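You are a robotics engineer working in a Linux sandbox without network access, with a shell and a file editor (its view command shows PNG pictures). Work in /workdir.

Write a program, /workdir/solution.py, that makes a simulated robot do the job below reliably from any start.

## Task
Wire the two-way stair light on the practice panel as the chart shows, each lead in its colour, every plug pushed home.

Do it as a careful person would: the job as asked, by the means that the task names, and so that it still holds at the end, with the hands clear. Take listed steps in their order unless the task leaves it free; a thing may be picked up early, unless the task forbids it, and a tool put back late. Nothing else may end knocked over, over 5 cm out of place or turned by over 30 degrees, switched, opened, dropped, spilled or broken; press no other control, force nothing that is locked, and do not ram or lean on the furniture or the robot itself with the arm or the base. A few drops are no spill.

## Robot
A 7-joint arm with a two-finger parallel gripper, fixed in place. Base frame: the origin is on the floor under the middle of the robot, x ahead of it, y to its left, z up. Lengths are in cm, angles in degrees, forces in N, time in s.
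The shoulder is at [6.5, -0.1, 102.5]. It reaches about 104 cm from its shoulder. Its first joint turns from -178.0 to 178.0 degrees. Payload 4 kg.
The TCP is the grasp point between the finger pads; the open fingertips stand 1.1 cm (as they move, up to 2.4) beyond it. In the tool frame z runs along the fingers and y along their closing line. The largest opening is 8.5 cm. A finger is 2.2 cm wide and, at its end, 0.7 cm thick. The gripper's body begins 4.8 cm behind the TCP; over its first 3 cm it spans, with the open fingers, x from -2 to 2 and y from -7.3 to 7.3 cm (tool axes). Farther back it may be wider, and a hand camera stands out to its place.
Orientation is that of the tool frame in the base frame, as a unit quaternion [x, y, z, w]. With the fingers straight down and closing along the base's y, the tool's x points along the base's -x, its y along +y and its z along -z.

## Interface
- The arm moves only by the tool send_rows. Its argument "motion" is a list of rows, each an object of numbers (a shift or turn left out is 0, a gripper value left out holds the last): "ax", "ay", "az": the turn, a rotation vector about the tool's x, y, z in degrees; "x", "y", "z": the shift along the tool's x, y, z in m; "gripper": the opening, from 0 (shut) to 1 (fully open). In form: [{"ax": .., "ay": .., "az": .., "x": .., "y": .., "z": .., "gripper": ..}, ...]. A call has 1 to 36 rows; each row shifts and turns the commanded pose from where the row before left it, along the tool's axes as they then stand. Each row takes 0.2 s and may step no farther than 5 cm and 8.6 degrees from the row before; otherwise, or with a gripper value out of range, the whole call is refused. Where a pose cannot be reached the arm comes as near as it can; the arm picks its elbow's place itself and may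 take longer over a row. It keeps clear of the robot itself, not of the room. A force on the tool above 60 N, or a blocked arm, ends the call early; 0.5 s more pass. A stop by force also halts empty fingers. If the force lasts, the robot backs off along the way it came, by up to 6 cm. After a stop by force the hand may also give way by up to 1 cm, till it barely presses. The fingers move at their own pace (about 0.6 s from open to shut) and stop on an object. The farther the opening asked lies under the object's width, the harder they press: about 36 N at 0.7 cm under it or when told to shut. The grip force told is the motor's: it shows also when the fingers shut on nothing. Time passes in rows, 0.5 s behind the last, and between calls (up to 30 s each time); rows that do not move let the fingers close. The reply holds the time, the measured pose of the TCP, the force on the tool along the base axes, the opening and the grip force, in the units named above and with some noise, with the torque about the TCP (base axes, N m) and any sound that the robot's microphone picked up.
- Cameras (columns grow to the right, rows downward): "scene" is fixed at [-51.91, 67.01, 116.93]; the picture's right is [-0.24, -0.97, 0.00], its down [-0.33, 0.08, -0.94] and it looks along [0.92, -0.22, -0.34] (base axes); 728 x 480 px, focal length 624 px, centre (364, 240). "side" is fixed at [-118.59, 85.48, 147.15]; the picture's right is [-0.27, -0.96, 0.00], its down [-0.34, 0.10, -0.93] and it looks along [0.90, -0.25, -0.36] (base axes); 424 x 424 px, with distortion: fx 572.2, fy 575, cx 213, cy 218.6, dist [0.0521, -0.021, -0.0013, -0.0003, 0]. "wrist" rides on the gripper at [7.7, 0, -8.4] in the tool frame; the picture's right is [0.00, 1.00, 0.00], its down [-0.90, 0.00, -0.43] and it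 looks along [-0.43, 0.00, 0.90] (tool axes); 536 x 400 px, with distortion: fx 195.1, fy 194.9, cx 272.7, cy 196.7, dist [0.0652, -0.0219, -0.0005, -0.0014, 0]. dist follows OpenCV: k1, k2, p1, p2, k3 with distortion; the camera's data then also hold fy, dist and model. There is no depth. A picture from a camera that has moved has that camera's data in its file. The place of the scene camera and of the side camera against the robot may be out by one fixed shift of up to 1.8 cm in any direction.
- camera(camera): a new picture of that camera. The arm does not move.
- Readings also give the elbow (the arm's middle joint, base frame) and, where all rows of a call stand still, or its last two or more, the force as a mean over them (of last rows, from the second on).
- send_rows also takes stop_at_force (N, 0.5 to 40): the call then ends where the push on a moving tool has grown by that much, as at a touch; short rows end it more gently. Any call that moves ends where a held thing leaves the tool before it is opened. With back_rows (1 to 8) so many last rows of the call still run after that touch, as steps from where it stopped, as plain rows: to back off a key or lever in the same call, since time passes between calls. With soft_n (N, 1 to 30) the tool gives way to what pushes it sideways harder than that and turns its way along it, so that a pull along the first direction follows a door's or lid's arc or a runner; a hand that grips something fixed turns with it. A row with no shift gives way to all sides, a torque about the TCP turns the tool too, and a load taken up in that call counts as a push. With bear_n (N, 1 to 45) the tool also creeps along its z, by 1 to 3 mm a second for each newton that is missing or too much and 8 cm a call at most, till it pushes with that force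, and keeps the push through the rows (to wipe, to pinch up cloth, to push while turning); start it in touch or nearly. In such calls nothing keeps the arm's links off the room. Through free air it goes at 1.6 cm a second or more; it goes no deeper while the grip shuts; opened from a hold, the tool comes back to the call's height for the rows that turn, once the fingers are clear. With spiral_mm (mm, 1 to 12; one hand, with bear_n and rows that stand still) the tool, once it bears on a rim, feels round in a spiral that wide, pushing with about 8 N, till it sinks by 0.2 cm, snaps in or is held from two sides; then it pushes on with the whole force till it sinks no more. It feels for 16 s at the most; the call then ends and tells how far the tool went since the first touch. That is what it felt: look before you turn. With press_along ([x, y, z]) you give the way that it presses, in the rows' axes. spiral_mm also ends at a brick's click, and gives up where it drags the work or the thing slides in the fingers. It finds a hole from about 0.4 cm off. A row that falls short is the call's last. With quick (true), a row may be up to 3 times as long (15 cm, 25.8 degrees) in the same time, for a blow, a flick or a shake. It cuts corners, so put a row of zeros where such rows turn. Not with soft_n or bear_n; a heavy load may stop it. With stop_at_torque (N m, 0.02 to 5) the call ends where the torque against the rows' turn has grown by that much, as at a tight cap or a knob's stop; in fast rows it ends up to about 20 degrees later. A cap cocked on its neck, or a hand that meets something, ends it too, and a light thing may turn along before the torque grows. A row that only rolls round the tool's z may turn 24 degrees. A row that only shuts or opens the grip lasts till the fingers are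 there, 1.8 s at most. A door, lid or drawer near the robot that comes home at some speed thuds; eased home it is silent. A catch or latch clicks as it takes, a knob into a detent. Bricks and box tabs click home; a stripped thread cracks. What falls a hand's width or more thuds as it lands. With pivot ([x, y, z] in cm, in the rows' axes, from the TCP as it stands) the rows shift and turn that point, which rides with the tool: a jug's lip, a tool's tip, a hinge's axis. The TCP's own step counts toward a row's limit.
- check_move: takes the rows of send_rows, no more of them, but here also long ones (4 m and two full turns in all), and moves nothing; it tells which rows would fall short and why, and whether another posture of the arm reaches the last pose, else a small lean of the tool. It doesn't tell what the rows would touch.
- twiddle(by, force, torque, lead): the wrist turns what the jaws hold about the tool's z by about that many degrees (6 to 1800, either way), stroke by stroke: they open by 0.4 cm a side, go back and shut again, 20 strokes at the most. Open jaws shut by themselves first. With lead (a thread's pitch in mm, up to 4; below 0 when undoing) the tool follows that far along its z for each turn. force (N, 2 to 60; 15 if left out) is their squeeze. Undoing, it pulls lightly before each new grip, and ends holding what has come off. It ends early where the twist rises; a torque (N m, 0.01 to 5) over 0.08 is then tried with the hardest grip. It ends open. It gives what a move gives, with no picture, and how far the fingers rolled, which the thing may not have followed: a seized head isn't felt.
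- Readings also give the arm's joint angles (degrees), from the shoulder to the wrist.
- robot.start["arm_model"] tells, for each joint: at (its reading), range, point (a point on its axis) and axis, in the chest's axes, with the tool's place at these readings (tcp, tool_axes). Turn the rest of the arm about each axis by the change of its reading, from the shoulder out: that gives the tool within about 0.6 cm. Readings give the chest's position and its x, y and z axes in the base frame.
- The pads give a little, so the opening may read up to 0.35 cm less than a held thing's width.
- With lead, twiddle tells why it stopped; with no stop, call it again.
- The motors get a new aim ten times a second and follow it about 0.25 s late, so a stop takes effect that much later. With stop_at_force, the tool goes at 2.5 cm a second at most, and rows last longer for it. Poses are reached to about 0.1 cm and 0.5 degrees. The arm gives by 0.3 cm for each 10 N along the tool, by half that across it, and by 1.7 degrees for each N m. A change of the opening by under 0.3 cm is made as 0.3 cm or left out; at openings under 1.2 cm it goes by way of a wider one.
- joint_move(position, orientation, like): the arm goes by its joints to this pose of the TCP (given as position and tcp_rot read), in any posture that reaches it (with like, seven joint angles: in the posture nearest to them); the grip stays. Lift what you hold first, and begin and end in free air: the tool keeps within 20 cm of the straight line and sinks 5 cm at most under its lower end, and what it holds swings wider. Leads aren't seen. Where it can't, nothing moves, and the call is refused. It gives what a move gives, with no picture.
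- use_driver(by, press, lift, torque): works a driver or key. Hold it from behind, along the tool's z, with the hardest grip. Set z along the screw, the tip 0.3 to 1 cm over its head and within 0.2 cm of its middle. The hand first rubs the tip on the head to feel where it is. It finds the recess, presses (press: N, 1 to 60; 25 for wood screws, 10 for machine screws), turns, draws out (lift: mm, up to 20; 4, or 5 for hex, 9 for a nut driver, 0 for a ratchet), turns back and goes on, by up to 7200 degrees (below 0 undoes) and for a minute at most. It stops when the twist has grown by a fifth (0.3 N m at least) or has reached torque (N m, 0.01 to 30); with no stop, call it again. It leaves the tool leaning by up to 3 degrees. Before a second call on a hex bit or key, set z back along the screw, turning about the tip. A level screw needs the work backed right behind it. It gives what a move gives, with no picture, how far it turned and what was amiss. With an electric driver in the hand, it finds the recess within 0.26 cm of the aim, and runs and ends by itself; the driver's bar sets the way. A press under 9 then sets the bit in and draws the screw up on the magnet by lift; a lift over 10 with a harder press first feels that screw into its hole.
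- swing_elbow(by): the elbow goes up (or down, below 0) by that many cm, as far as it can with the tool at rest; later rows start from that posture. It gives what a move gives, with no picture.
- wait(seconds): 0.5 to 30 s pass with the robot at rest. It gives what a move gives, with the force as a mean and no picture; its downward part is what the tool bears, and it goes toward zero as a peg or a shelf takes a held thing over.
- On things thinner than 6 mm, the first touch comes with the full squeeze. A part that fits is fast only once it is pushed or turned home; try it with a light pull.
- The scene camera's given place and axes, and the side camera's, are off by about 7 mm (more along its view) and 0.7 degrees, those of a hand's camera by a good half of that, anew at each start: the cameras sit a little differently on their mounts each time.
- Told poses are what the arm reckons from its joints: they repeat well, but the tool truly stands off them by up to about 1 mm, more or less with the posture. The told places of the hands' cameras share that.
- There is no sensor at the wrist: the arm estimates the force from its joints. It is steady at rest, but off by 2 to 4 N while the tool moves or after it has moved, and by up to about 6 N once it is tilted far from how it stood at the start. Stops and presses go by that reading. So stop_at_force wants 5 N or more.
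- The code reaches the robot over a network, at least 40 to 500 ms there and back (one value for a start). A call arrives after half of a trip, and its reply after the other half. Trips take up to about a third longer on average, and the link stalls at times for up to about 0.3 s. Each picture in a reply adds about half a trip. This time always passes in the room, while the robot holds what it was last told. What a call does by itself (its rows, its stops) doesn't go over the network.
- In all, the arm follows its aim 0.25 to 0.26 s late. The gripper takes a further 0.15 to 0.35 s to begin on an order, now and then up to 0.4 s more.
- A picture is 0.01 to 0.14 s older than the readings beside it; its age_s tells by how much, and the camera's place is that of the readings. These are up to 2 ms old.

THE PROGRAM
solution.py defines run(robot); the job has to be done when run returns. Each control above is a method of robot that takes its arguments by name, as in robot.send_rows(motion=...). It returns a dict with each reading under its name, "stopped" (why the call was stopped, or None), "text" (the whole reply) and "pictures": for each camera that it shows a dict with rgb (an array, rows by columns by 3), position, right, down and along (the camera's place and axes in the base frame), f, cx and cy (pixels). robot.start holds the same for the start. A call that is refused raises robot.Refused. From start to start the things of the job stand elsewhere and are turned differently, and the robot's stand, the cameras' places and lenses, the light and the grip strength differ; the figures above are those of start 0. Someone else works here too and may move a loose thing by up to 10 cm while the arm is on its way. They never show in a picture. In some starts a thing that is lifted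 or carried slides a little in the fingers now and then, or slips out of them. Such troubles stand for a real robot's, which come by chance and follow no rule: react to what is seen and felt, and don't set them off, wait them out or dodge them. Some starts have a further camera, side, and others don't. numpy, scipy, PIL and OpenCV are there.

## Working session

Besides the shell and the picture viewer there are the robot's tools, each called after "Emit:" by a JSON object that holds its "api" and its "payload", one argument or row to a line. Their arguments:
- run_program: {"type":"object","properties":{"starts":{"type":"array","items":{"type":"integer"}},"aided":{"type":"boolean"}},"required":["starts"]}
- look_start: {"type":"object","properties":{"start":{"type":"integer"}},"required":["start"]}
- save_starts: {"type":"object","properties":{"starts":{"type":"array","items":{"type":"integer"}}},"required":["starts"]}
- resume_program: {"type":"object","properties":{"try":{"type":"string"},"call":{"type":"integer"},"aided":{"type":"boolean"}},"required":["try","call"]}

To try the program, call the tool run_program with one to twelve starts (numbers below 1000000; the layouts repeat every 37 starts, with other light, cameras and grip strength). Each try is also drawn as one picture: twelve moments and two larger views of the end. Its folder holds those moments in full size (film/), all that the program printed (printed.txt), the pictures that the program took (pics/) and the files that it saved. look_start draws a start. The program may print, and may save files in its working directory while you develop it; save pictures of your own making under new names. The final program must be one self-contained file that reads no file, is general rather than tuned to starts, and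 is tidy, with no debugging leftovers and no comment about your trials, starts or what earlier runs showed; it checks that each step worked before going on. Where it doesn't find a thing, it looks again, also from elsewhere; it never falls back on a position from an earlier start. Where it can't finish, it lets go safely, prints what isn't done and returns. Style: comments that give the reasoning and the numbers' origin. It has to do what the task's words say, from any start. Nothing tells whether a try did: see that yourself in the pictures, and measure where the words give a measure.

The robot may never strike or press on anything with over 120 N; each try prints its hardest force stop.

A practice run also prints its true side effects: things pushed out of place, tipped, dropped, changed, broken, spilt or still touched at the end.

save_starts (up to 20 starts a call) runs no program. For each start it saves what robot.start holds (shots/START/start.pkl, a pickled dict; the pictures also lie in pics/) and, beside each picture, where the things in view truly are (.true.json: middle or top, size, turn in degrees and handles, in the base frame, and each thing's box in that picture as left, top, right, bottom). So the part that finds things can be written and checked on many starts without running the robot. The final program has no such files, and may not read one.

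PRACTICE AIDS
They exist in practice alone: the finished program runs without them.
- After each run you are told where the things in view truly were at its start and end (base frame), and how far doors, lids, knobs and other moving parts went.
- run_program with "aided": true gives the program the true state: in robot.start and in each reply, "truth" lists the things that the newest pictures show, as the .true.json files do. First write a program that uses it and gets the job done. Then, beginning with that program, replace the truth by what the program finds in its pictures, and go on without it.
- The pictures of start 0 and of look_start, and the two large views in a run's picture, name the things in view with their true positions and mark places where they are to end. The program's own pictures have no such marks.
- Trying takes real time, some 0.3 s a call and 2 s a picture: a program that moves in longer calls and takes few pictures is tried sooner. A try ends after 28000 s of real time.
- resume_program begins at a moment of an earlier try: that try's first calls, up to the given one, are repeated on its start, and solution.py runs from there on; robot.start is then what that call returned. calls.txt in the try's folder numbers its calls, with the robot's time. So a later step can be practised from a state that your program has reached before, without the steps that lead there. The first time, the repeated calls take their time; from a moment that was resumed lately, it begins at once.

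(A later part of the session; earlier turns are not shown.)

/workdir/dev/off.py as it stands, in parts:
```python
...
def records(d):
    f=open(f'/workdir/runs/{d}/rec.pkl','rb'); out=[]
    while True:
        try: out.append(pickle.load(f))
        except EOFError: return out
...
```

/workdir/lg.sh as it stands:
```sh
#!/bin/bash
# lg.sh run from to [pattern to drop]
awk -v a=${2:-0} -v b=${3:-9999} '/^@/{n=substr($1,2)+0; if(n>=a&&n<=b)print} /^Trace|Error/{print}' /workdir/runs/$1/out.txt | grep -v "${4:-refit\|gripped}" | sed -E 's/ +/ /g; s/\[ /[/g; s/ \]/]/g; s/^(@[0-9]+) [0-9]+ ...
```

```bash
cd /workdir; W=170 ./lg.sh 010_start6 0 9999
```

```text
@35 all [r[37.3 -8.3 -3.3][0.36 -0.93 0] q0.93 | r[33.6 -9.6 -3.3][0.36 -0.93 0] q0.93 | r[-40.7 -15.2 -3.3][0.32 -0.95 0] q0.86 | r[-44.4 -16.4 -3.3][0.31 -0.95 0] q0.93
@50 found [fuse IN | supply L] [-32.66 -7.98 -3.33] [r[-36.2 -6.1 -3.3][-0.45 -0.89 0] q0.85 | r[-32.6 -7.9 -3.3][-0.45 -0.89 0] q0.82 | r[-40.6 -15.2 -3.3][0.32 -0.95 0]
@50 plan c5.3 r[-36.2 -6.1 -3.3][-0.45 -0.89 0] q0.85 a64 d0.5 m0 pick[63 0 -26] -> fuse IN [-8.8 2.6 4.8] [50 0 64] n7
@59 wp [-37.16 -8.03 24.59] [63.07 0 -26.06]
@61 wp [-7.43 -12.03 21.56] [50 0 10]
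@63 wp [-7.43 -12.03 17.56] [50 0 10]
@65 wp [-7.41 -3.92 4.95] [50 0 37]
@67 wp [-7.4 4.2 2] [50 0 64.09]
@69 wp [-7.4 4.2 0.7] [50 0 64.09]
@70 lowered [0.02 -0.01 -0.81] None
@71 pushed 14.10 [0.08 0.1 -1.02] 
@72 pushed 16.90 [0.09 0.12 -1.04] 
@73 pushed 21.10 [0.11 0.14 -1.08] 
@74 pushed 25.20 [0.12 0.16 -1.09] 
@75 pushed 28.20 [0.14 0.19 -1.09] 
@76 trouble the plug did not snap home
@91 found [fuse IN | supply L] [-32.66 -7.98 -3.33] [r[-40.6 -15.2 -3.3][0.32 -0.95 0] q0.89 | r[-44.4 -16.4 -3.3][0.32 -0.95 0] q0.89]
@107 found [fuse IN | supply L] [-40.63 -15.18 -3.33] [r[-44.4 -16.5 -3.3][0.33 -0.95 0] q0.89 | r[-40.6 -15.2 -3.3][0.33 -0.95 0] q0.87]
@107 plan c4.1 r[-40.6 -15.2 -3.3][0.33 -0.95 0] q0.87 a64 d0.5 m0 pick[109 0 -26] -> fuse IN [-5.8 2.8 4.8] [140 0 64] n7
@119 wp [-39.93 -17.18 24.54] [108.99 0 -0]
@121 wp [-7.41 -14.99 21.55] [140 0 10]
@123 wp [-7.41 -14.99 17.55] [140 0 10]
@125 wp [-7.42 -5.38 4.97] [140 0 37]
@126 trouble the arm was stopped: fell short
@130 trouble the arm was stopped: fell short
@144 found [fuse IN | supply L] [-40.63 -15.18 -3.33] [r[-15.8 -10.1 -2.1][0.42 -0.66 -0.62] q0.98 | r[-21.1 2.2 0.6][0.17 0.93 -0.33] q0.66]
@161 found [fuse IN | supply L] [-21.15 2.21 0.61] [r[0.4 -3.1 0.9][-0.17 -0.95 -0.27] q0.94 | r[-8.8 3.2 1.5][-0.71 -0.49 -0.51] q0.65 | r[-7.8 2.4 0.8][0.93 -0.34 -0.17
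@178 found [fuse IN | supply L] [-15.73 -10.15 -2.26] [r[0.4 -3 0.9][-0.11 -0.95 -0.3] q0.89 | r[-7.3 4.3 1.2][0.01 -0.02 -1] q0.80 | r[-15.7 -10.1 -2.2][0.38 -0.71 -0.59
@194 found [fuse IN | supply L] [-7.33 4.31 1.2] [r[0.4 -3.1 0.9][-0.1 -0.95 -0.3] q0.93 | r[-8 2.5 0.7][0.93 -0.37 -0] q0.91 | r[-15.7 -10.2 -2.3][0.4 -0.71 -0.58] q0.91
@194 plan c13.4 r[-8 2.5 0.7][0.93 -0.37 -0] q0.91 a48 d0.5 m0 pick[158 0 -42] -> fuse IN [-5.5 3.5 5.4] [160 0 48] n7
@200 trouble the fingers did not close on the plug alone
@214 found [fuse IN | supply L] [-7.33 4.31 1.2] [r[0.4 -3.1 0.9][-0.12 -0.94 -0.31] q0.88 | r[-7.7 2.4 0.7][0.91 -0.42 -0] q0.87 | r[-15.7 -10.1 -2.3][0.41 -0.72 -0.57] 
@214 plan c7.4 r[-7.4 4.3 1.2][-0.03 0.02 -1] q0.72 a48 d1.1 m0 pick[49 2 48] -> fuse IN [-8.1 3 5.4] [60 0 48] n7
@227 wp [-7.5 4.27 22.66] [49.01 1.96 47.8]
@229 wp [-7.42 -12.04 19.69] [60 0 10]
@231 wp [-7.42 -12.04 15.69] [60 0 10]
@233 wp [-7.43 -3.94 5.02] [60 0 29]
@235 wp [-7.4 4.2 2] [60 0 47.96]
@237 wp [-7.4 4.2 0.7] [60 0 47.96]
@238 lowered [0.02 0.04 -0.84] None
@239 pushed 7.20 [-0.01 0.05 -1.48] 
@240 pushed 11.50 [0.01 0.04 -1.58] 
@241 pushed 15.70 [0.01 0.04 -1.63] 
@242 pushed 20.30 [0.03 0.07 -1.73] 
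@243 pushed 24.70 [0.04 0.04 -1.85] 
@244 pushed 23.80 [0.03 0.05 -2.09] heard: snap
@260 found [supply L] [-7.4 -1.3 0] [r[-2.2 -4.6 0.7][-0.18 -0.98 0] q0.87 | r[-7.9 1.8 0.7][0.87 -0.5 -0] q0.88 | r[-15.7 -10.1 -2.2][0.38 -0.71 -0.58] q0.91]
@260 plan c2.5 r[-2.2 -4.6 0.7][-0.18 -0.98 0] q0.87 a64 d0.5 m0 pick[79 0 -26] -> supply L [-15.9 2.3 4.8] [60 0 64] n5
@272 lowered [-0.02 0.02 -0.8] None
@273 pushed 10.70 [-0.01 0.03 -1.13] 
@274 pushed 12.40 [0.02 0.05 -1.32] 
@275 pushed 13.50 [0.01 0.05 -1.46] heard: snap
@294 found [switch A 1 | switch B 1] [7.16 -14.57 -3.34] [y[4.9 -11.3 -3.3][-0.83 -0.56 0] q0.87 | y[-6.8 -12.7 -3.3][1 0.08 0] q0.86 | y[7.2 -14.6 -3.3][-0.83 -0.56 0] q
@294 plan c4.7 y[7.2 -14.6 -3.3][-0.83 -0.56 0] q0.84 a64 d0.5 m0 pick[34 0 -26] -> switch A 1 [-1.9 -1.1 4.8] [30 0 64] n7
@307 wp [5.37 -15.78 24.57] [33.92 0 -26.08]
@309 wp [-0.02 -12.01 21.55] [30 0 10]
@311 wp [-0.02 -12.01 17.55] [30 0 10]
@313 wp [0 -6 4.95] [30 0 37]
@315 wp [0 0 2] [30 0 64.07]
@317 wp [0 0 0.7] [30 0 64.07]
@318 lowered [-0.01 0.01 -0.58] stopped in row 12: the force on the tool changed by as much as was asked
@319 spiral [0.09 0.07 -1.07] stopped in row 10: it sank and bears again, or is held from two sides
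@320 pushed 11.70 [0.09 0.07 -1.08] 
@321 pushed 15.80 [0.11 0.08 -1.08] 
@322 pushed 19.40 [0.15 0.08 -1.11] 
@323 pushed 22.00 [0.16 0.09 -1.11] 
@324 pushed 26.00 [0.19 0.1 -1.12] 
@325 pushed 30.00 [0.23 0.12 -1.12] 
@326 trouble the plug did not snap home
@347 found [switch A 1 | switch B 1] [7.16 -14.57 -3.34] [y[2.5 -0.2 1][0.25 -0.94 -0.21] q0.84 | y[-6.8 -12.7 -3.3][1 0.07 0] q0.84 | y[-6.5 -16.7 -3.3][1 0.07 0] q0.82 
@359 found [switch A 1 | switch B 1] [0.57 -0.36 2.76] [y[2.5 -0.4 0.9][0.14 -0.94 -0.31] q0.77 | y[-6.4 -16.6 -3.3][1 0.07 0] q0.86 | y[-6.6 -12.6 -3.3][1 0.06 0] q0.85]
@359 plan c14.5 y[2.5 -0.4 0.9][0.14 -0.94 -0.31] q0.77 a64 d0.5 m0 pick[107 23 -6] -> switch B 1 [8.5 -1.9 4.8] [120 0 64] n7
@362 trouble the plug has been moved
@381 found [switch A 1 | switch B 1] [0.57 -0.36 2.76] [y[0.9 -2.6 1.1][0.03 -0.94 -0.33] q0.82 | y[-6.4 -16.6 -3.3][1 0.07 0] q0.86 | y[-6.6 -12.7 -3.3][1 0.06 0] q0.85]
@381 plan c6.2 y[0.9 -2.6 1.1][0.03 -0.94 -0.33] q0.82 a72 d0.8 m0 pick[88 -11 1] -> switch B 1 [8.3 -1.6 4.5] [120 0 72] n7
@390 wp [0.68 -5.27 20.65] [87.91 -11.33 1.45]
@392 wp [7.38 -8.96 17.65] [120 0 47]
@394 wp [7.38 -8.96 13.65] [120 0 47]
@396 wp [7.37 -4.45 4.94] [120 0 59.5]
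@398 wp [7.4 0 2] [120 0 71.96]
@400 wp [7.4 0 0.7] [120 0 71.96]
@401 lowered [-0.03 0.07 -0.39] stopped in row 12: the force on the tool changed by as much as was asked
@402 spiral [-0.05 0.04 -0.78] stopped in row 10: it sank and bears again, or is held from two sides
@403 pushed 14.80 [-0.04 0.04 -0.86] 
@404 pushed 17.10 [-0.03 0.05 -0.91] 
@405 pushed 20.00 [-0.04 0.08 -0.98] 
@406 pushed 23.30 [-0.04 0.08 -1.02] 
@407 pushed 26.40 [-0.05 0.09 -1.07] 
@408 pushed 26.80 [-0.06 0.1 -1.22] 
@409 trouble the plug did not snap home
@427 found [switch A 1 | switch B 1] [0.57 -0.36 2.76] [y[-0.5 5.6 0.7][-0.5 0.86 0] q0.84 | y[4.3 -1.2 0.7][-0.26 0.97 0] q0.77 | y[-6.4 -16.6 -3.3][1 0.07 0] q0.85 | y[
@427 plan c6.0 y[4.3 -1.2 0.7][-0.26 0.97 0] q0.77 a64 d0.5 m0 pick[-75 0 -26] -> switch A 1 [-1.9 -1.1 4.8] [30 0 64] n7
@436 wp [3.81 0.68 20.75] [-75.08 0 -0]
@438 wp [0.12 -11.93 17.87] [30 0 39]
@440 wp [0.12 -11.93 13.87] [30 0 39]
@442 wp [0.09 -5.95 5.17] [30 0 51.5]
@444 wp [0 0 2] [30 0 63.85]
@446 wp [0 0 0.7] [30 0 63.85]
@447 lowered [0.05 0.22 -0.25] stopped in row 10: the force on the tool changed by as much as was asked
@448 spiral [0.16 0.09 -1.26] stopped in row 10: it sank and bears again, or is held from two sides
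@449 pushed 10.00 [0.18 0.12 -1.27] 
@450 pushed 12.80 [0.19 0.14 -1.27] 
@451 pushed 17.00 [0.22 0.17 -1.28] 
@452 pushed 21.60 [0.25 0.16 -1.28] 
@453 pushed 24.50 [0.28 0.17 -1.38] 
@454 pushed 25.40 [0.36 0.2 -1.51] 
@455 trouble the plug did not snap home
@473 found [switch A 1 | switch B 1] [0.57 -0.36 2.76] [y[1.5 -9.2 -2][-0.19 -0.69 -0.7] q0.92 | y[-6.4 -16.6 -3.3][1 0.07 0] q0.86 | y[-6.6 -12.7 -3.3][1 0.06 0] q0.84 |
@473 plan c3.9 y[0 0.1 1.2][0 0 -1] q0.69 a56 d0.8 m0 pick[33 0 56] -> switch A 1 [-1.6 -0.9 5.1] [30 0 56] n7
@482 wp [-0.1 0.02 23.6] [33.13 -0.05 55.98]
@484 wp [-0.15 -15.09 20.74] [30 0 10]
@486 wp [-0.15 -15.09 16.74] [30 0 10]
@488 wp [-0.16 -7.59 4.98] [30 0 33]
@490 wp [0 0 2] [30 0 56.4]
@492 wp [0 0 0.7] [30 0 56.4]
@493 lowered [0.06 0.05 -0.85] None
@494 pushed 3.90 [0.05 0.05 -1.38] 
@495 pushed 5.80 [0.06 0.04 -1.53] 
@496 pushed 10.80 [0.07 0.03 -1.58] 
@497 pushed 15.10 [0.08 0.04 -1.63] 
@498 pushed 20.00 [0.09 0.07 -1.7] 
@499 pushed 23.90 [0.1 0.05 -1.77] 
@500 trouble the plug did not snap home
@518 found [switch A 1 | switch B 1] [0.57 -0.36 2.76] [y[1.8 -9.9 -2.2][-0.27 -0.73 -0.63] q0.90 | y[-6.4 -16.6 -3.3][1 0.07 0] q0.86 | y[-6.7 -12.7 -3.3][1 0.06 0] q0.8
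@518 plan c3.2 y[0 0.1 1.2][0 -0.02 -1] q0.67 a56 d0.8 m0 pick[40 -1 55] -> switch A 1 [-1.4 -1.2 5.1] [40 0 56] n7
@527 wp [0.04 0.06 23.68] [39.97 -1.06 55.39]
@529 wp [0.02 -8.98 20.65] [40 0 10]
@531 wp [0.02 -8.98 16.65] [40 0 10]
@533 wp [0.03 -4.47 4.97] [40 0 33]
@535 wp [0 0 2] [40 0 55.97]
@537 wp [0 0 0.7] [40 0 55.97]
@538 lowered [0.1 -0.24 -0.48] stopped in row 11: the force on the tool changed by as much as was asked
@539 spiral [0.03 0.02 -1.57] stopped in row 10: it sank and bears again, or is held from two sides
@540 pushed 9.60 [0.03 0.02 -1.56] 
@541 pushed 14.30 [0.06 0.03 -1.64] 
@542 pushed 13.30 [0.09 0.04 -1.94] heard: snap
@564 found [switch B 1] [0 -5.5 0] [y[3.4 -10.1 -2.2][-0.2 -0.76 -0.61] q0.94 | y[-6.7 -12.7 -3.3][1 0.07 0] q0.85 | y[-6.5 -16.6 -3.3][1 0.08 0] q0.84]
@564 plan c2.5 y[3.4 -10.1 -2.2][-0.2 -0.76 -0.61] q0.94 a64 d1.1 m0 pick[91 19 14] -> switch B 1 [8.2 -1.3 4.8] [120 0 64] n5
@572 lowered [0 0.01 -0.55] stopped in row 11: the force on the tool changed by as much as was asked
@573 spiral [-0.03 0.03 -1.08] None
@573 trouble the pin does not find the hole
@584 trouble the arm was stopped: fell short
@605 found [switch B 1] [0 -5.5 0] [y[-6.8 -12.7 -3.3][1 0.07 0] q0.85 | y[7.5 0 1.2][0.01 0 -1] q0.74 | y[-6.4 -16.6 -3.3][1 0.08 0] q0.83]
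@605 plan c1.2 y[7.5 0 1.2][0.01 0 -1] q0.74 a64 d1.1 m0 pick[116 0 64] -> switch B 1 [8.2 -1.3 4.8] [120 0 64] n5
@613 lowered [-0.07 0.12 -0.61] None
@614 pushed 1.70 [-0.02 -0.01 -1.11] 
@615 pushed 6.90 [-0.04 0.11 -1.52] 
@616 pushed 11.00 [-0.04 0.09 -1.56] 
@617 pushed 14.90 [-0.04 0.09 -1.61] 
@618 pushed 17.90 [-0.06 0.11 -1.63] 
@619 pushed 21.30 [-0.06 0.12 -1.68] 
@620 trouble the plug did not snap home
@639 found [switch B 1] [0 -5.5 0] [y[-6.7 -12.7 -3.3][1 0.07 0] q0.83 | y[7.4 0.1 1.2][0.02 -0.01 -1] q0.74 | y[-6.5 -16.6 -3.3][1 0.07 0] q0.83]
@639 plan c1.1 y[7.4 0.1 1.2][0.02 -0.01 -1] q0.74 a64 d1.1 m0 pick[120 -1 63] -> switch B 1 [8.2 -1.3 4.8] [120 0 64] n5
@647 lowered [-0.01 0.05 -0.78] None
@648 pushed 3.00 [-0.03 0.01 -1.31] 
@649 pushed 5.30 [-0.03 0.04 -1.43] 
@650 pushed 8.10 [-0.04 0.03 -1.54] 
@651 pushed 11.60 [-0.04 0.04 -1.59] 
@652 pushed 14.80 [-0.04 0.04 -1.65] 
@653 pushed 16.90 [-0.06 0.07 -1.68] 
@654 trouble the plug did not snap home
@673 found [switch B 1] [0 -5.5 0] [y[-6.7 -12.6 -3.3][1 0.07 0] q0.85 | y[7.4 0 1.2][0.03 0 -1] q0.73 | y[-6.4 -16.6 -3.3][1 0.07 0] q0.84]
@673 plan c1.6 y[7.4 0 1.2][0.03 0 -1] q0.73 a64 d1.1 m0 pick[126 -1 63] -> switch B 1 [8.2 -1.3 4.8] [120 0 64] n5
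@681 lowered [0.02 0.02 -0.92] None
@682 pushed 5.40 [0.01 0.02 -1.38] 
@683 pushed 7.10 [-0.01 0.02 -1.47] 
@684 pushed 10.60 [-0.03 0.01 -1.54] 
@685 pushed 13.80 [-0.01 0.01 -1.61] 
@686 pushed 16.90 [-0.02 0.02 -1.64] 
@687 pushed 19.90 [0 0.05 -1.67] 
@688 trouble the plug did not snap home
```

```bash
cd /workdir; ls runs/010_start6 runs/010_start6/film; ls runs/010_start6/pics | grep scene | grep png | tr '\n' ' '; cat mo.py; grep -n "bear_n\|snap" runs/010_start14/out.txt | cut -c1-220 | head -20
```

```text
runs/010_start6:
calls.txt
film
film.png
look035.pkl
look050.pkl
look091.pkl
look107.pkl
look144.pkl
look161.pkl
look178.pkl
look194.pkl
look214.pkl
look260.pkl
look294.pkl
look347.pkl
look359.pkl
look381.pkl
look427.pkl
look473.pkl
look518.pkl
look564.pkl
look605.pkl
look639.pkl
look673.pkl
out.txt
pics
printed.txt
rec.pkl
solution.py

runs/010_start6/film:
00_0s.png
01_137s.png
02_255s.png
03_586s.png
04_692s.png
05_827s.png
06_918s.png
07_991s.png
08_1001s.png
09_1074s.png
10_1204s.png
11_1425s.png
000_scene.png 073_scene.png 075_scene.png 077_scene.png 079_scene.png 081_scene.png 083_scene.png 142_scene.png 144_scene.png 146_scene.png 148_scene.png 260_scene.png 262_scene.png 264_scene.png 266_scene.png 268_scene.png 270_scene.png 344_scene.png 346_scene.png 348_scene.png 350_scene.png 352_scene.png 354_scene.png 431_scene.png 433_scene.png 435_scene.png 437_scene.png 439_scene.png 441_scene.png 478_scene.png 480_scene.png 482_scene.png 484_scene.png 486_scene.png 488_scene.png 525_scene.png 527_scene.png 529_scene.png 531_scene.png 533_scene.png 535_scene.png 571_scene.png 573_scene.png 575_scene.png 577_scene.png 579_scene.png 581_scene.png import sys,cv2,numpy as np
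# mo.py out cols scale [crop x0,y0,x1,y1] files...
out,cols,sc=sys.argv[1],int(sys.argv[2]),float(sys.argv[3]); fs=sys.argv[4:]
crop=None
if ',' in fs[0]: crop=[int(v) for v in fs[0].split(',')]; fs=fs[1:]
ims=[]
for f in fs:
    im=cv2.imread(f)
    if crop: im=im[crop[1]:crop[3],crop[0]:crop[2]]
    im=cv2.resize(im,None,fx=sc,fy=sc,interpolation=cv2.INTER_CUBIC if sc>1 else cv2.INTER_AREA)
    cv2.putText(im,f.split('/')[-1][:-4],(3,14),0,.5,(0,255,255),1); ims.append(im)
h=max(i.shape[0] for i in ims); w=max(i.shape[1] for i in ims)
rows=-(-len(ims)//cols); M=np.zeros((rows*h,cols*w,3),np.uint8)
for k,i in enumerate(ims): M[k//cols*h:k//cols*h+i.shape[0],k%cols*w:k%cols*w+i.shape[1]]=i
cv2.imwrite(out,M)
86:  #72 send_ 2  t 107.4 p [38.46, 46.46, 80.14] F [0.0, -1.8, 10.3] w 1.28 q [87, 65, 1, 104, 95, 70, -169] heard: snap 
87:@72 99s pushed 10.30 [ 0.11  0.06 -1.56] heard: snap
119:  #98 send_ 2  t 165.4 p [44.07, 40.63, 80.63] F [1.2, 0.1, 8.2] w 1.4 q [104, 74, 54, 131, -13, -44, -61] heard: snap 
120:@98 148s pushed 8.20 [ 0.07  0.07 -1.48] heard: snap
175:  #142 send_ 10 {'bear_n': 10} t 236.2 p [46.05, 33.75, 81.02] F [3.3, 0.0, 1.8] w 1.28 q [69, 59, -5, 108, 88, 70, -166] the tool went since the first touch: [0.12, 0.12, -1.1] stopped in row 10: it sank and bears a
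181:  #145 send_ 2  t 239.6 p [46.09, 33.73, 80.57] F [-3.2, -1.5, 11.4] w 1.28 q [69, 60, -5, 108, 88, 70, -166] heard: snap 
182:@145 207s pushed 11.40 [ 0.18  0.06 -1.45] heard: snap
220:  #174 send_ 2  t 288.4 p [52.48, 26.81, 80.82] F [-8.2, -11.2, 24.4] w 1.28 q [-15, 58, -34, 129, 28, -39, 31] heard: snap 
221:@174 249s pushed 24.40 [ 0.05  0.05 -1.61] heard: snap
301:  #241 send_ 2  t 404.4 p [45.29, 28.24, 80.49] F [1.6, -6.5, 10.1] w 1.28 q [-27, 69, -41, 110, -52, 33, 150] heard: snap 
302:@241 334s pushed 10.10 [-0.04  0.1  -1.59] heard: snap
336:  #270 send_ 10 {'bear_n': 10} t 471.7 p [49.61, 23.58, 81.0] F [3.0, -1.1, 0.6] w 1.32 q [-47, 89, -66, 128, -5, -17, 104] the tool went since the first touch: [-0.03, -0.1, -0.51] stopped in row 10: it sank and bea
351:@277 395s trouble the plug did not snap home
383:  #304 send_ 10 {'bear_n': 10} t 538.2 p [49.93, 23.51, 81.18] F [2.9, -0.6, 3.3] w 1.28 q [-46, 82, -61, 118, -49, 6, 148] the tool went since the first touch: [-0.02, -0.16, -0.5] stopped in row 10: it sank and bea
398:@311 449s trouble the plug did not snap home
445:@346 494s trouble the plug did not snap home
490:@379 536s trouble the plug did not snap home
537:@414 590s trouble the plug did not snap home
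582:@447 640s trouble the plug did not snap home
636:@489 695s trouble the plug did not snap home
```

```bash
cd /workdir; cat dev/off.py; grep -n -B0 "#7[0-6] \|#40[1-9] \|#44[7-9] \|#45[0-5] " runs/010_start6/out.txt | cut -c1-200
```

```text
# offline helpers
import glob, pickle, json, sys, time
for f in sorted(glob.glob('/workdir/dev/src/*.py')): exec(compile(open(f).read(),f,'exec'))
np.set_printoptions(precision=2, suppress=True, linewidth=200)
def mkview(d):
    v=View.__new__(View); v.__dict__.update(d); v.told=Pose(*v.told); return v
def survey(s):
    vs,mount,o,h=pickle.load(open(f'/workdir/runs/008_start{s}/views.pkl','rb'))
    return [mkview(d).place(mount,o,turn('Z',h)) for d in vs],o,h
def truth(s,o,h):
    out={}
    for f in glob.glob(f'/workdir/shots/{s}/pics/*.true.json'):
        d=json.load(open(f)); d=d if isinstance(d,list) else d.get('things',d)
        for t in d:
            if 'plug' in t['name']: out[tuple(t['centre'])]=(t['name'].split()[0],(np.array(t['centre'])-o)@turn('Z',h),level(t['yaw']-90-h))
    return list(out.values())
def records(d):
    f=open(f'/workdir/runs/{d}/rec.pkl','rb'); out=[]
    while True:
        try: out.append(pickle.load(f))
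        except EOFError: return out
def loadlook(d,n):
    L=pickle.load(open(f'/workdir/runs/{d}/look{n:03d}.pkl','rb'))
    class Rb: pass
    rb=Rb(); rb.start=L['reading']; job=Job(rb); job.arm.set_frame(L['origin'],heading_of(L['axes'][:,0])); job.chart=Pose(*L['chart']); job.seated=list(L['seated']); job.clutter=L['clutter']; job.mount=L['mount']
    job.loose={c:[Plug(*p) for p in l] for c,l in L['loose'].items()}
    vs=[]
    for d in L['views']:
        v=Sight.__new__(Sight); v.__dict__.update(d); v.rgb=cv2.imdecode(d['rgb'],1); v.told=Pose(*v.told); vs.append(v.analyse(job.chart))
    return job,vs,L
def frame(s):
    st=pickle.load(open(f'/workdir/shots/{s}/start.pkl','rb')); m=match_panel(View(st['pictures']['wrist'])); o=m.origin.copy(); o[2]=78; return o,turn('Z',round(m.heading/45)*45),st
81:  #70 send_ 13 {'stop_at_force': 8} t 149.7 p [55.05, 3.3, 81.33] F [-1.5, -0.6, 4.0] w 1.29 q [22, 59, -20, 124, 106, 81, -175] 
--
83:  #71 send_ 5  t 151.6 p [55.13, 3.26, 81.1] F [-5.9, 0.9, 14.1] w 1.29 q [21, 60, -22, 123, 106, 84, -175] 
--
85:  #72 send_ 2  t 152.8 p [55.14, 3.26, 81.07] F [-7.0, 1.0, 16.9] w 1.29 q [20, 61, -23, 123, 106, 85, -175] 
--
87:  #73 send_ 2  t 154.0 p [55.14, 3.25, 81.02] F [-8.9, 1.8, 21.1] w 1.29 q [20, 61, -24, 123, 107, 86, -176] 
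--
89:  #74 send_ 2  t 155.2 p [55.16, 3.25, 81.0] F [-12.4, 2.1, 25.2] w 1.29 q [20, 61, -24, 123, 107, 86, -176] 
--
91:  #75 send_ 2  t 156.4 p [55.16, 3.24, 80.99] F [-14.3, 3.4, 28.2] w 1.29 q [20, 62, -25, 123, 107, 87, -176] 
--
93:  #76 send_ 1  t 157.5 p [55.16, 3.24, 80.98] F [-14.3, 3.3, 28.3] w 1.29 q [20, 62, -25, 123, 107, 87, -176] 
--
496:  #401 send_ 12 {'stop_at_force': 8} t 832.2 p [50.96, -13.84, 81.44] F [-1.2, 0.5, 1.8] w 1.32 q [-22, 74, 46, 124, -108, 118, 175] stopped in row 12: the force on the tool changed by as much as 
--
498:  #402 send_ 10 {'bear_n': 10} t 849.0 p [50.95, -13.9, 81.04] F [-0.9, 0.2, 1.5] w 1.32 q [-23, 75, 46, 121, -106, 117, 176] the tool went since the first touch: [0.02, -0.1, -0.39] stopped in ro
--
500:  #403 send_ 5  t 850.8 p [50.93, -13.94, 80.94] F [-8.0, 0.5, 14.8] w 1.32 q [-23, 75, 46, 120, -106, 118, 176] 
--
502:  #404 send_ 2  t 852.1 p [50.93, -13.95, 80.89] F [-8.6, 0.9, 17.1] w 1.32 q [-23, 76, 46, 120, -106, 118, 176] 
--
504:  #405 send_ 2  t 853.3 p [50.96, -13.95, 80.82] F [-11.7, 1.0, 20.0] w 1.32 q [-23, 76, 46, 120, -106, 118, 175] 
--
506:  #406 send_ 2  t 854.5 p [50.95, -13.96, 80.77] F [-13.0, 1.3, 23.3] w 1.32 q [-23, 76, 46, 120, -106, 118, 176] 
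--
508:  #407 send_ 2  t 855.7 p [50.95, -13.95, 80.72] F [-15.5, -0.3, 26.4] w 1.32 q [-23, 76, 46, 120, -106, 118, 176] 
--
510:  #408 send_ 2  t 857.0 p [50.95, -13.94, 80.56] F [-16.2, -0.3, 26.8] w 1.32 q [-23, 76, 46, 120, -106, 119, 176] 
--
512:  #409 send_ 1  t 858.0 p [50.95, -13.92, 80.57] F [-0.8, 1.5, 1.3] w 1.32 q [-23, 76, 46, 120, -106, 118, 176] 
--
561:  #447 send_ 11 {'stop_at_force': 8} t 925.9 p [51.64, -3.64, 81.67] F [0.9, 0.3, 0.9] w 1.4 q [57, 60, 34, 120, 71, 36, -166] stopped in row 10: the force on the tool changed by as much as was as
--
563:  #448 send_ 10 {'bear_n': 10} t 930.6 p [51.42, -3.64, 80.57] F [1.3, -0.3, 0.8] w 1.4 q [58, 64, 34, 120, 71, 36, -169] the tool went since the first touch: [-0.21, -0.02, -1.08] stopped in row 
--
565:  #449 send_ 3  t 932.0 p [51.43, -3.64, 80.55] F [-2.4, 2.8, 10.0] w 1.4 q [58, 64, 34, 120, 71, 37, -170] 
--
567:  #450 send_ 2  t 933.3 p [51.45, -3.65, 80.54] F [-3.1, 4.6, 12.8] w 1.4 q [58, 65, 35, 120, 71, 37, -170] 
--
569:  #451 send_ 2  t 934.6 p [51.46, -3.66, 80.52] F [-3.8, 5.5, 17.0] w 1.4 q [59, 65, 35, 119, 71, 37, -170] 
--
571:  #452 send_ 2  t 935.8 p [51.44, -3.67, 80.51] F [-5.3, 7.7, 21.6] w 1.4 q [59, 65, 35, 119, 71, 37, -170] 
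--
573:  #453 send_ 2  t 937.0 p [51.44, -3.69, 80.4] F [-5.3, 7.9, 24.5] w 1.4 q [59, 66, 35, 119, 71, 37, -170] 
--
575:  #454 send_ 2  t 938.2 p [51.47, -3.77, 80.27] F [-4.7, 7.7, 25.4] w 1.4 q [59, 66, 35, 119, 71, 37, -171] 
--
577:  #455 send_ 1  t 939.2 p [51.48, -3.79, 80.3] F [1.2, 0.2, 1.5] w 1.4 q [58, 65, 35, 120, 72, 36, -170] 
```

```bash
cd /workdir/dev; cat > t7.py <<'E'
from off import *
import sys
def pushes(run):
    R=list(records(run)); out=[]
    for i,(name,kw,r) in enumerate(R):
        if name=='send_rows' and 'stop_at_force' in kw and kw['stop_at_force']==8:
            j=i+1
            if 'bear_n' in R[j][1]: j+=1
            seq=[R[j-1]]
            while R[j][0]=='send_rows' and 'gripper' not in R[j][1]['motion'][0] and j<len(R)-1: seq.append(R[j]); j+=1
            out.append((i,R[i-1][2] if 'position' in R[i-1][2] else R[i-2][2],seq[:-1]))
    return out
for run in sys.argv[1:]:
  for i,hover,seq in pushes(run):
    if len(seq)<5: continue
    print(run,i,'hoverF',hover['contact_force'],'grip',hover['grip_force'],'q',np.round(hover['joint angles']))
    Rm=Rotation.from_quat(seq[0][2]['tcp_rot']).as_matrix()
    a,b=seq[1][2],seq[-1][2]
    d=sum(np.array([m.get(k,0) for k in 'xyz'])*100 for s in seq[2:] for m in s[1]['motion'])
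    dp=Rm.T@(np.array(b['position'])-a['position']); dF=Rm.T@(np.array(b['contact_force'])-a['contact_force']); dM=Rm.T@(np.array(b['moment'])-a['moment'])
    rot=(Rotation.from_quat(a['tcp_rot']).inv()*Rotation.from_quat(b['tcp_rot'])).as_rotvec(degrees=True)
    print('   aim',d.round(2),'dp',dp.round(2),'dF',dF.round(1),'C',((dp-d)/dF).round(3),'dM',dM.round(2),'rot',rot.round(1),'baseF',(Rm@dF).round(1))
E
python t7.py 010_start6 010_start14 010_start20
```

```text
010_start6 70 hoverF [-0.2, 0.7, 1.1] grip 29.9 q [  30.   54.  -10.  124.  103.   72. -175.]
   aim [-0.65 -0.    0.63] dp [-0.08 -0.    0.08] dF [  9.2   3.5 -13.3] C [ 0.06 -0.    0.04] dM [-0.12  0.29 -0.09] rot [0.  1.  0.1] baseF [-8.4  2.5 14.1]
010_start6 238 hoverF [1.1, 0.4, -1.6] grip 29.2 q [ 64.  53.  56. 131.   4. -14. -65.]
   aim [-0.67 -0.    1.21] dp [-0.48  0.04  0.4 ] dF [  4.6   1.1 -19.7] C [0.04 0.04 0.04] dM [-0.33  0.34 -0.14] rot [-0.1  0.5  0.2] baseF [-10.6   4.8  16.6]
010_start6 318 hoverF [1.6, -0.6, -0.2] grip 30.2 q [  62.   61.   41.  121.   66.   32. -161.]
   aim [-0.82 -0.    0.75] dp [-0.06  0.05  0.08] dF [ 12.7   0.2 -16.2] C [0.06 0.25 0.04] dM [ 0.07  0.63 -0.01] rot [0.1 1.4 0.2] baseF [-5.2  7.9 18.3]
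010_start6 401 hoverF [-1.5, -0.8, 1.2] grip 30.1 q [ -22.   72.   47.  125. -107.  117.  175.]
   aim [-0.86  0.    0.54] dp [-0.36  0.01  0.13] dF [  9.3  -3.8 -10.6] C [ 0.05 -0.    0.04] dM [0.22 0.12 0.1 ] rot [ 0.1  0.6 -0.2] baseF [-8.2 -0.8 12. ]
010_start6 447 hoverF [1.7, 0.1, -0.6] grip 29.7 q [  57.   59.   34.  120.   71.   37. -164.]
   aim [-0.82  0.01  0.73] dp [-0.2   0.03  0.23] dF [ 11.9  -0.6 -11.2] C [ 0.05 -0.05  0.04] dM [-0.04  0.26  0.02] rot [0.1 1.  0.3] baseF [-2.3  4.9 15.4]
010_start6 493 hoverF [0.6, -0.4, -1.3] grip 30.1 q [  69.   66.   62.  122.   14.   13. -104.]
   aim [-0.75 -0.    1.  ] dp [-0.32  0.03  0.23] dF [ 10.4   2.6 -20.5] C [0.04 0.01 0.04] dM [-0.2   0.15 -0.16] rot [0.  0.4 0.1] baseF [-7.9  8.5 20. ]
010_start6 613 hoverF [-0.6, -0.5, -0.7] grip 29.9 q [-94.  81. -64. 124. -54.   1. 152.]
   aim [-0.81 -0.    0.78] dp [-0.48  0.02  0.34] dF [ 11.4  -2.8 -21.8] C [ 0.03 -0.01  0.02] dM [ 0.02 -0.95  0.23] rot [ 0.   0.4 -0.2] baseF [-14.3  -5.   19.6]
010_start6 647 hoverF [-0.9, -1.3, -4.2] grip 29.4 q [-94.  80. -64. 124. -40.   1. 137.]
   aim [-0.81 -0.    0.78] dp [-0.32 -0.02  0.21] dF [  8.6  -0.3 -14.1] C [0.06 0.06 0.04] dM [-0.07 -0.08  0.04] rot [-0.1  0.4 -0.3] baseF [-7.9 -4.2 13.9]
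010_start6 681 hoverF [-2.3, 0.8, -2.4] grip 29.7 q [-93.  78. -61. 124. -77.   6. 173.]
   aim [-0.81 -0.    0.78] dp [-0.27 -0.02  0.14] dF [  8.9  -1.  -14.9] C [0.06 0.02 0.04] dM [-0.28 -0.15 -0.07] rot [-0.2  0.3 -0.2] baseF [-8.8 -4.  14.5]
010_start14 169 hoverF [2.7, 0.0, 0.3] grip 28.4 q [-16.  53. -36. 129.  27. -36.  29.]
   aim [-0.6   0.    0.81] dp [-0.36  0.02  0.27] dF [  4.1  -2.5 -11.7] C [ 0.06 -0.01  0.05] dM [-0.07  0.08  0.03] rot [ 0.3  0.3 -0.1] baseF [-6.3 -4.6  9.9]
010_start14 269 hoverF [2.5, -1.4, 0.9] grip 28.7 q [-46.  85. -67. 128. -10. -17. 103.]
   aim [-0.82 -0.01  0.75] dp [-0.3 -0.   0.2] dF [ 12.3  -1.1 -11.9] C [ 0.04 -0.    0.05] dM [-0.19 -0.03  0.05] rot [ 0.1  0.8 -0.1] baseF [-3.5 -4.7 16.1]
010_start14 303 hoverF [2.7, -0.7, 1.5] grip 29.2 q [-45.  78. -62. 120. -54.   4. 149.]
   aim [-0.82 -0.    0.74] dp [-0.18  0.    0.06] dF [ 10.7   1.2 -12.4] C [0.06 0.01 0.06] dM [0.18 0.29 0.01] rot [-0.2  0.8 -0.2] baseF [-0.6 -7.  14.9]
010_start14 339 hoverF [2.9, -0.5, 2.2] grip 28.5 q [-48.  93. -75. 129. -36. -22. 133.]
   aim [-0.81 -0.    0.79] dp [-0.25 -0.03  0.12] dF [  9.5   0.8 -12.4] C [ 0.06 -0.04  0.05] dM [ 0.12 -0.01 -0.01] rot [-0.1  0.3 -0.2] baseF [-2.2 -6.6 14. ]
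010_start14 372 hoverF [2.6, -0.7, 1.7] grip 28.8 q [-45.  79. -63. 120. -53.   4. 148.]
   aim [-0.81 -0.    0.79] dp [-0.28 -0.02  0.16] dF [  7.3  -1.  -15.1] C [0.07 0.02 0.04] dM [0.06 0.39 0.02] rot [0.  0.6 0.1] baseF [-3.7 -9.8 13.1]
010_start14 407 hoverF [3.1, -1.2, 1.8] grip 28.5 q [-49.  94. -75. 128. -37. -22. 134.]
   aim [-0.81 -0.    0.78] dp [-0.31 -0.02  0.14] dF [  7.5  -0.  -12. ] C [0.07 0.55 0.05] dM [ 0.08 -0.07  0.02] rot [-0.2  0.1 -0.2] baseF [-3.2 -6.9 12. ]
010_start14 440 hoverF [2.1, -0.4, 0.6] grip 28.8 q [-49.  96. -78. 129. -43. -25. 141.]
   aim [-0.81  0.    0.79] dp [-0.26 -0.02  0.12] dF [  6.7   0.6 -13.7] C [ 0.08 -0.03  0.05] dM [-0.02  0.28  0.05] rot [-0.1  0.5 -0.3] baseF [-3.5 -8.8 12. ]
010_start14 482 hoverF [2.8, -1.2, 2.6] grip 28.7 q [-45.  79. -63. 120. -52.   3. 147.]
   aim [-0.81 -0.    0.79] dp [-0.24 -0.03  0.13] dF [  9.2  -1.3 -15.1] C [0.06 0.02 0.04] dM [ 0.01 -0.03  0.01] rot [-0.2  0.4 -0.2] baseF [-3.8 -8.8 14.9]
010_start14 515 hoverF [2.8, -0.2, 1.3] grip 28.9 q [-45.  80. -63. 120. -52.   3. 146.]
   aim [-0.81 -0.    0.79] dp [-0.26 -0.    0.14] dF [  8.8  -0.7 -16. ] C [0.06 0.   0.04] dM [0.15 0.04 0.04] rot [ 0.1  0.4 -0.2] baseF [ -3.4 -10.   14.9]
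010_start14 550 hoverF [2.3, -1.1, 1.3] grip 28.4 q [-45.  79. -63. 120. -52.   4. 147.]
   aim [-0.81 -0.    0.79] dp [-0.26 -0.    0.13] dF [ 10.6  -1.9 -14.4] C [0.05 0.   0.04] dM [-0.11 -0.13  0.03] rot [ 0.1  0.4 -0.2] baseF [-4.1 -7.6 15.8]
010_start14 583 hoverF [3.2, -0.7, 2.2] grip 28.9 q [-45.  79. -62. 120. -58.   4. 153.]
   aim [-0.81  0.    0.79] dp [-0.24  0.01  0.17] dF [ 10.9  -2.  -15.3] C [ 0.05 -0.01  0.04] dM [-0.03 -0.42  0.07] rot [-0.1  0.2 -0.1] baseF [-4.3 -8.2 16.5]
010_start20 76 hoverF [0.7, 0.1, -1.6] grip 44.0 q [  52.   66.  -26.   99.  120.   84. -153.]
   aim [-0.86  0.01  0.51] dp [-0.16 -0.06  0.22] dF [ 7.8  2.7 -8.4] C [ 0.09 -0.03  0.03] dM [-0.23  0.4   0.07] rot [-0.1  0.8  0.1] baseF [-5.5 -3.5  9.8]
010_start20 138 hoverF [1.1, 1.5, 0.2] grip 43.7 q [  7.  62. -35. 116.   2. -51.  34.]
   aim [-0.82 -0.    0.76] dp [-0.46  0.03  0.29] dF [  4.2  -0.5 -13.5] C [ 0.08 -0.05  0.03] dM [-0.04 -0.23 -0.05] rot [ 0.1 -0.  -0.1] baseF [-7.8 -7.   9.5]
010_start20 169 hoverF [1.5, 1.4, -0.3] grip 43.4 q [  10.   70.  -50.  117.  169.   62. -128.]
   aim [-0.49 -0.    0.46] dp [-0.57  0.    0.31] dF [ 0.6 -0.2 -3.6] C [-0.14 -0.03  0.04] dM [0.   0.02 0.01] rot [-0.   0.1 -0.1] baseF [-2.3 -2.   2.1]
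010_start20 243 hoverF [-0.9, -0.3, 0.4] grip 43.9 q [-28.  78. -61. 112.  -2. -31.  73.]
   aim [-0.83 -0.    0.7 ] dp [-0.13  0.    0.1 ] dF [  8.   -1.1 -13.8] C [ 0.09 -0.    0.04] dM [0.01 0.05 0.02] rot [-0.2  0.7 -0.2] baseF [-7.5 -6.1 12.7]
010_start20 274 hoverF [-0.4, -0.2, 0.2] grip 44.2 q [ 11.  54.   1. 112.  40. -54. -10.]
   aim [-0.65  0.    0.63] dp [-0.45  0.02  0.23] dF [  2.4  -1.4 -10.1] C [ 0.09 -0.01  0.04] dM [-0.   -0.16  0.13] rot [0. 0. 0.] baseF [-6.7 -4.7  6.6]
010_start20 331 hoverF [-0.9, 0.6, 1.6] grip 44.1 q [-35.  82. -66. 112.  -5.  -9.  91.]
   aim [-0.65 -0.    0.63] dp [-0.13  0.03  0.08] dF [  7.7  -2.2 -13. ] C [ 0.07 -0.01  0.04] dM [0.09 0.28 0.05] rot [ 0.1  0.6 -0.1] baseF [-5.5 -6.7 12.6]
010_start20 394 hoverF [0.3, -0.3, 0.4] grip 43.6 q [ 16.  53.  -1. 126.  29. -63.   1.]
   aim [-0.81  0.    0.79] dp [-0.22 -0.    0.11] dF [  8.9  -2.3 -17.5] C [0.07 0.   0.04] dM [ 0.14 -0.35  0.04] rot [ 0.1  0.3 -0.1] baseF [-10.   -6.7  15.7]
010_start20 438 hoverF [1.1, -0.7, 1.6] grip 43.6 q [ -9.  70. -24.  68. 137. -69. -53.]
   aim [-0.81 -0.    0.79] dp [-0.19  0.01  0.1 ] dF [  8.5  -6.8 -12.1] C [ 0.07 -0.    0.06] dM [0.07 0.03 0.15] rot [ 0.2  0.2 -0. ] baseF [-4.7 -8.6 13. ]
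```

```bash
cd /workdir; awk '/#10[89] |#11[0-9] |#12[0-9] |#130 |#57[2-9] |#58[0-6] /' runs/010_start6/out.txt | grep -v camera | sed -E 's/ +/ /g' | cut -c1-250; grep -c "fell short" runs/*/out.txt
```

```text
 #108 send_ 3 t 223.7 p [51.31, 28.1, 96.49] F [0.3, -2.3, -2.6] w 2.8 q [14, 59, -8, 41, 156, -110, -49] 
 #109 send_ 2 t 224.9 p [51.39, 28.11, 101.43] F [-0.8, -0.3, -2.8] w 2.8 q [14, 58, -7, 34, 154, -117, -53] 
 #110 joint 0 t 235.6 p [36.55, 31.62, 101.98] F [0.9, 0.0, 0.0] w 2.8 q [46, 19, 1, 88, 0, 73, 0] 
 #111 check every row is in reach
 #112 send_ 11 t 239.0 p [41.23, 36.48, 82.65] F [0.9, 1.7, -1.2] w 2.8 q [42, 57, 4, 61, -12, 87, -17] 
 #114 send_ 2 t 241.0 p [39.16, 35.76, 78.18] F [-0.9, 2.0, -2.1] w 2.8 q [42, 58, 3, 68, -12, 79, -16] 
 #115 send_ 3 {'stop_at_force': 10} t 242.4 p [38.54, 35.54, 76.8] F [0.6, -0.3, -2.4] w 2.8 q [43, 59, 3, 70, -12, 76, -16] 
 #116 send_ 1 t 243.9 p [38.58, 35.55, 76.84] F [0.8, -0.2, -2.1] w 1.29 q [43, 59, 3, 70, -12, 76, -16] 
 #117 send_ 2 t 245.1 p [39.26, 35.72, 79.99] F [0.0, -2.6, -2.0] w 1.29 q [42, 57, 3, 68, -12, 81, -16] 
 #118 send_ 11 t 248.1 p [37.99, 35.39, 106.4] F [-0.2, -1.1, -2.0] w 1.29 q [51, 23, 6, 74, -2, 83, -27] 
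 #120 send_ 15 t 252.5 p [38.82, 3.45, 103.78] F [-0.7, -0.3, -2.2] w 1.29 q [19, -1, 20, 110, -8, 65, 54] 
 #122 send_ 2 t 254.2 p [38.78, 3.44, 99.76] F [0.5, 0.5, 0.7] w 1.29 q [18, 2, 20, 116, -10, 57, 57] 
 #124 send_ 8 t 257.1 p [47.02, 1.8, 87.61] F [0.6, -1.8, -1.7] w 1.29 q [-22, 25, 2, 129, -72, 38, 137] 
 #126 send_ 5 t 259.6 p [54.62, 0.36, 84.18] F [-15.4, 0.5, 1.9] w 1.32 q [-38, 51, -4, 120, -89, 60, 169] 
 #127 send_ 1 t 261.9 p [54.54, 0.31, 84.18] F [-0.6, 0.3, -1.2] w 2.8 q [-38, 52, -4, 120, -89, 60, 170] 
 #128 send_ 4 t 263.5 p [51.48, -4.28, 87.03] F [1.1, -1.3, -1.7] w 2.8 q [-44, 47, -1, 121, -81, 64, 166] 
 #129 check every row is in reach
 #130 send_ 14 t 268.7 p [34.11, 29.19, 89.13] F [-0.9, 0.1, -1.9] w 2.8 q [55, 17, 13, 123, -13, 27, 23] 
 #572 send_ 11 {'stop_at_force': 8} t 1160.0 p [51.23, -13.64, 81.61] F [1.9, -2.8, 0.6] w 1.4 q [-94, 82, -64, 123, -9, 0, 108] stopped in row 11: the force on the tool changed by as much as was asked; the commanded po
 #573 send_ 10 {'bear_n': 10} t 1177.4 p [51.19, -13.63, 81.05] F [-2.4, 2.7, 7.0] w 1.4 q [-95, 85, -64, 124, -6, -3, 106] the tool went since the first touch: [-0.02, 0.0, -0.53] 
 #574 send_ 1 t 1179.3 p [51.19, -13.64, 81.05] F [0.1, -1.0, 0.4] w 2.83 q [-95, 85, -64, 124, -6, -3, 106] 
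 #575 send_ 4 t 1180.9 p [46.06, -16.69, 83.55] F [1.2, -0.4, -1.9] w 2.83 q [-104, 80, -64, 126, -5, 6, 105] 
 #576 check every row is in reach
 #577 send_ 13 t 1185.6 p [39.94, -4.75, 92.44] F [-0.1, -1.4, -0.6] w 2.83 q [-51, 10, -49, 128, 17, 32, -18] 
 #579 check every row is in reach
 #580 send_ 10 t 1189.2 p [37.91, -17.84, 84.3] F [1.1, -0.5, -2.2] w 2.83 q [-110, 86, -82, 113, 37, 52, 72] 
 #582 swing 0 t 1193.8 p [37.88, -17.8, 84.26] F [1.2, 0.1, -1.7] w 2.83 q [-82, 49, -22, 114, -40, 54, 149] 
 #583 check every row is in reach
 #584 send_ 24 t 1203.8 p [38.16, 6.35, 84.06] F [-0.8, -1.3, -1.5] w 2.83 q [-93, -53, -133, 130, 40, 28, -141] 
 #585 send_ 1 t 1204.8 p [38.17, 6.36, 84.02] F [-0.3, -1.2, -1.3] w 2.83 q [-93, -53, -133, 130, 40, 28, -141] 
 #586 send_ 4 t 1206.4 p [35.01, 10.61, 87.75] F [1.5, -0.8, -1.7] w 2.83 q [-88, -45, -137, 126, 35, 43, -138] 
runs/006_start14/out.txt:0
runs/007_start14/out.txt:0
runs/008_start13/out.txt:0
runs/008_start17/out.txt:0
runs/008_start26/out.txt:0
runs/008_start5/out.txt:0
runs/008_start6/out.txt:0
runs/008_start9/out.txt:0
runs/009_start14/out.txt:0
runs/009_start20/out.txt:0
runs/009_start5/out.txt:0
runs/009_start9/out.txt:0
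runs/010_start14/out.txt:0
runs/010_start20/out.txt:0
runs/010_start6/out.txt:3
```

```bash
cd /workdir; python mo.py v/a.png 4 0.8 150,60,620,400 runs/010_start6/pics/{073,075,077,079,081,083,260,262,264,266,268,270}_scene.png
```

```text
(no output)
```

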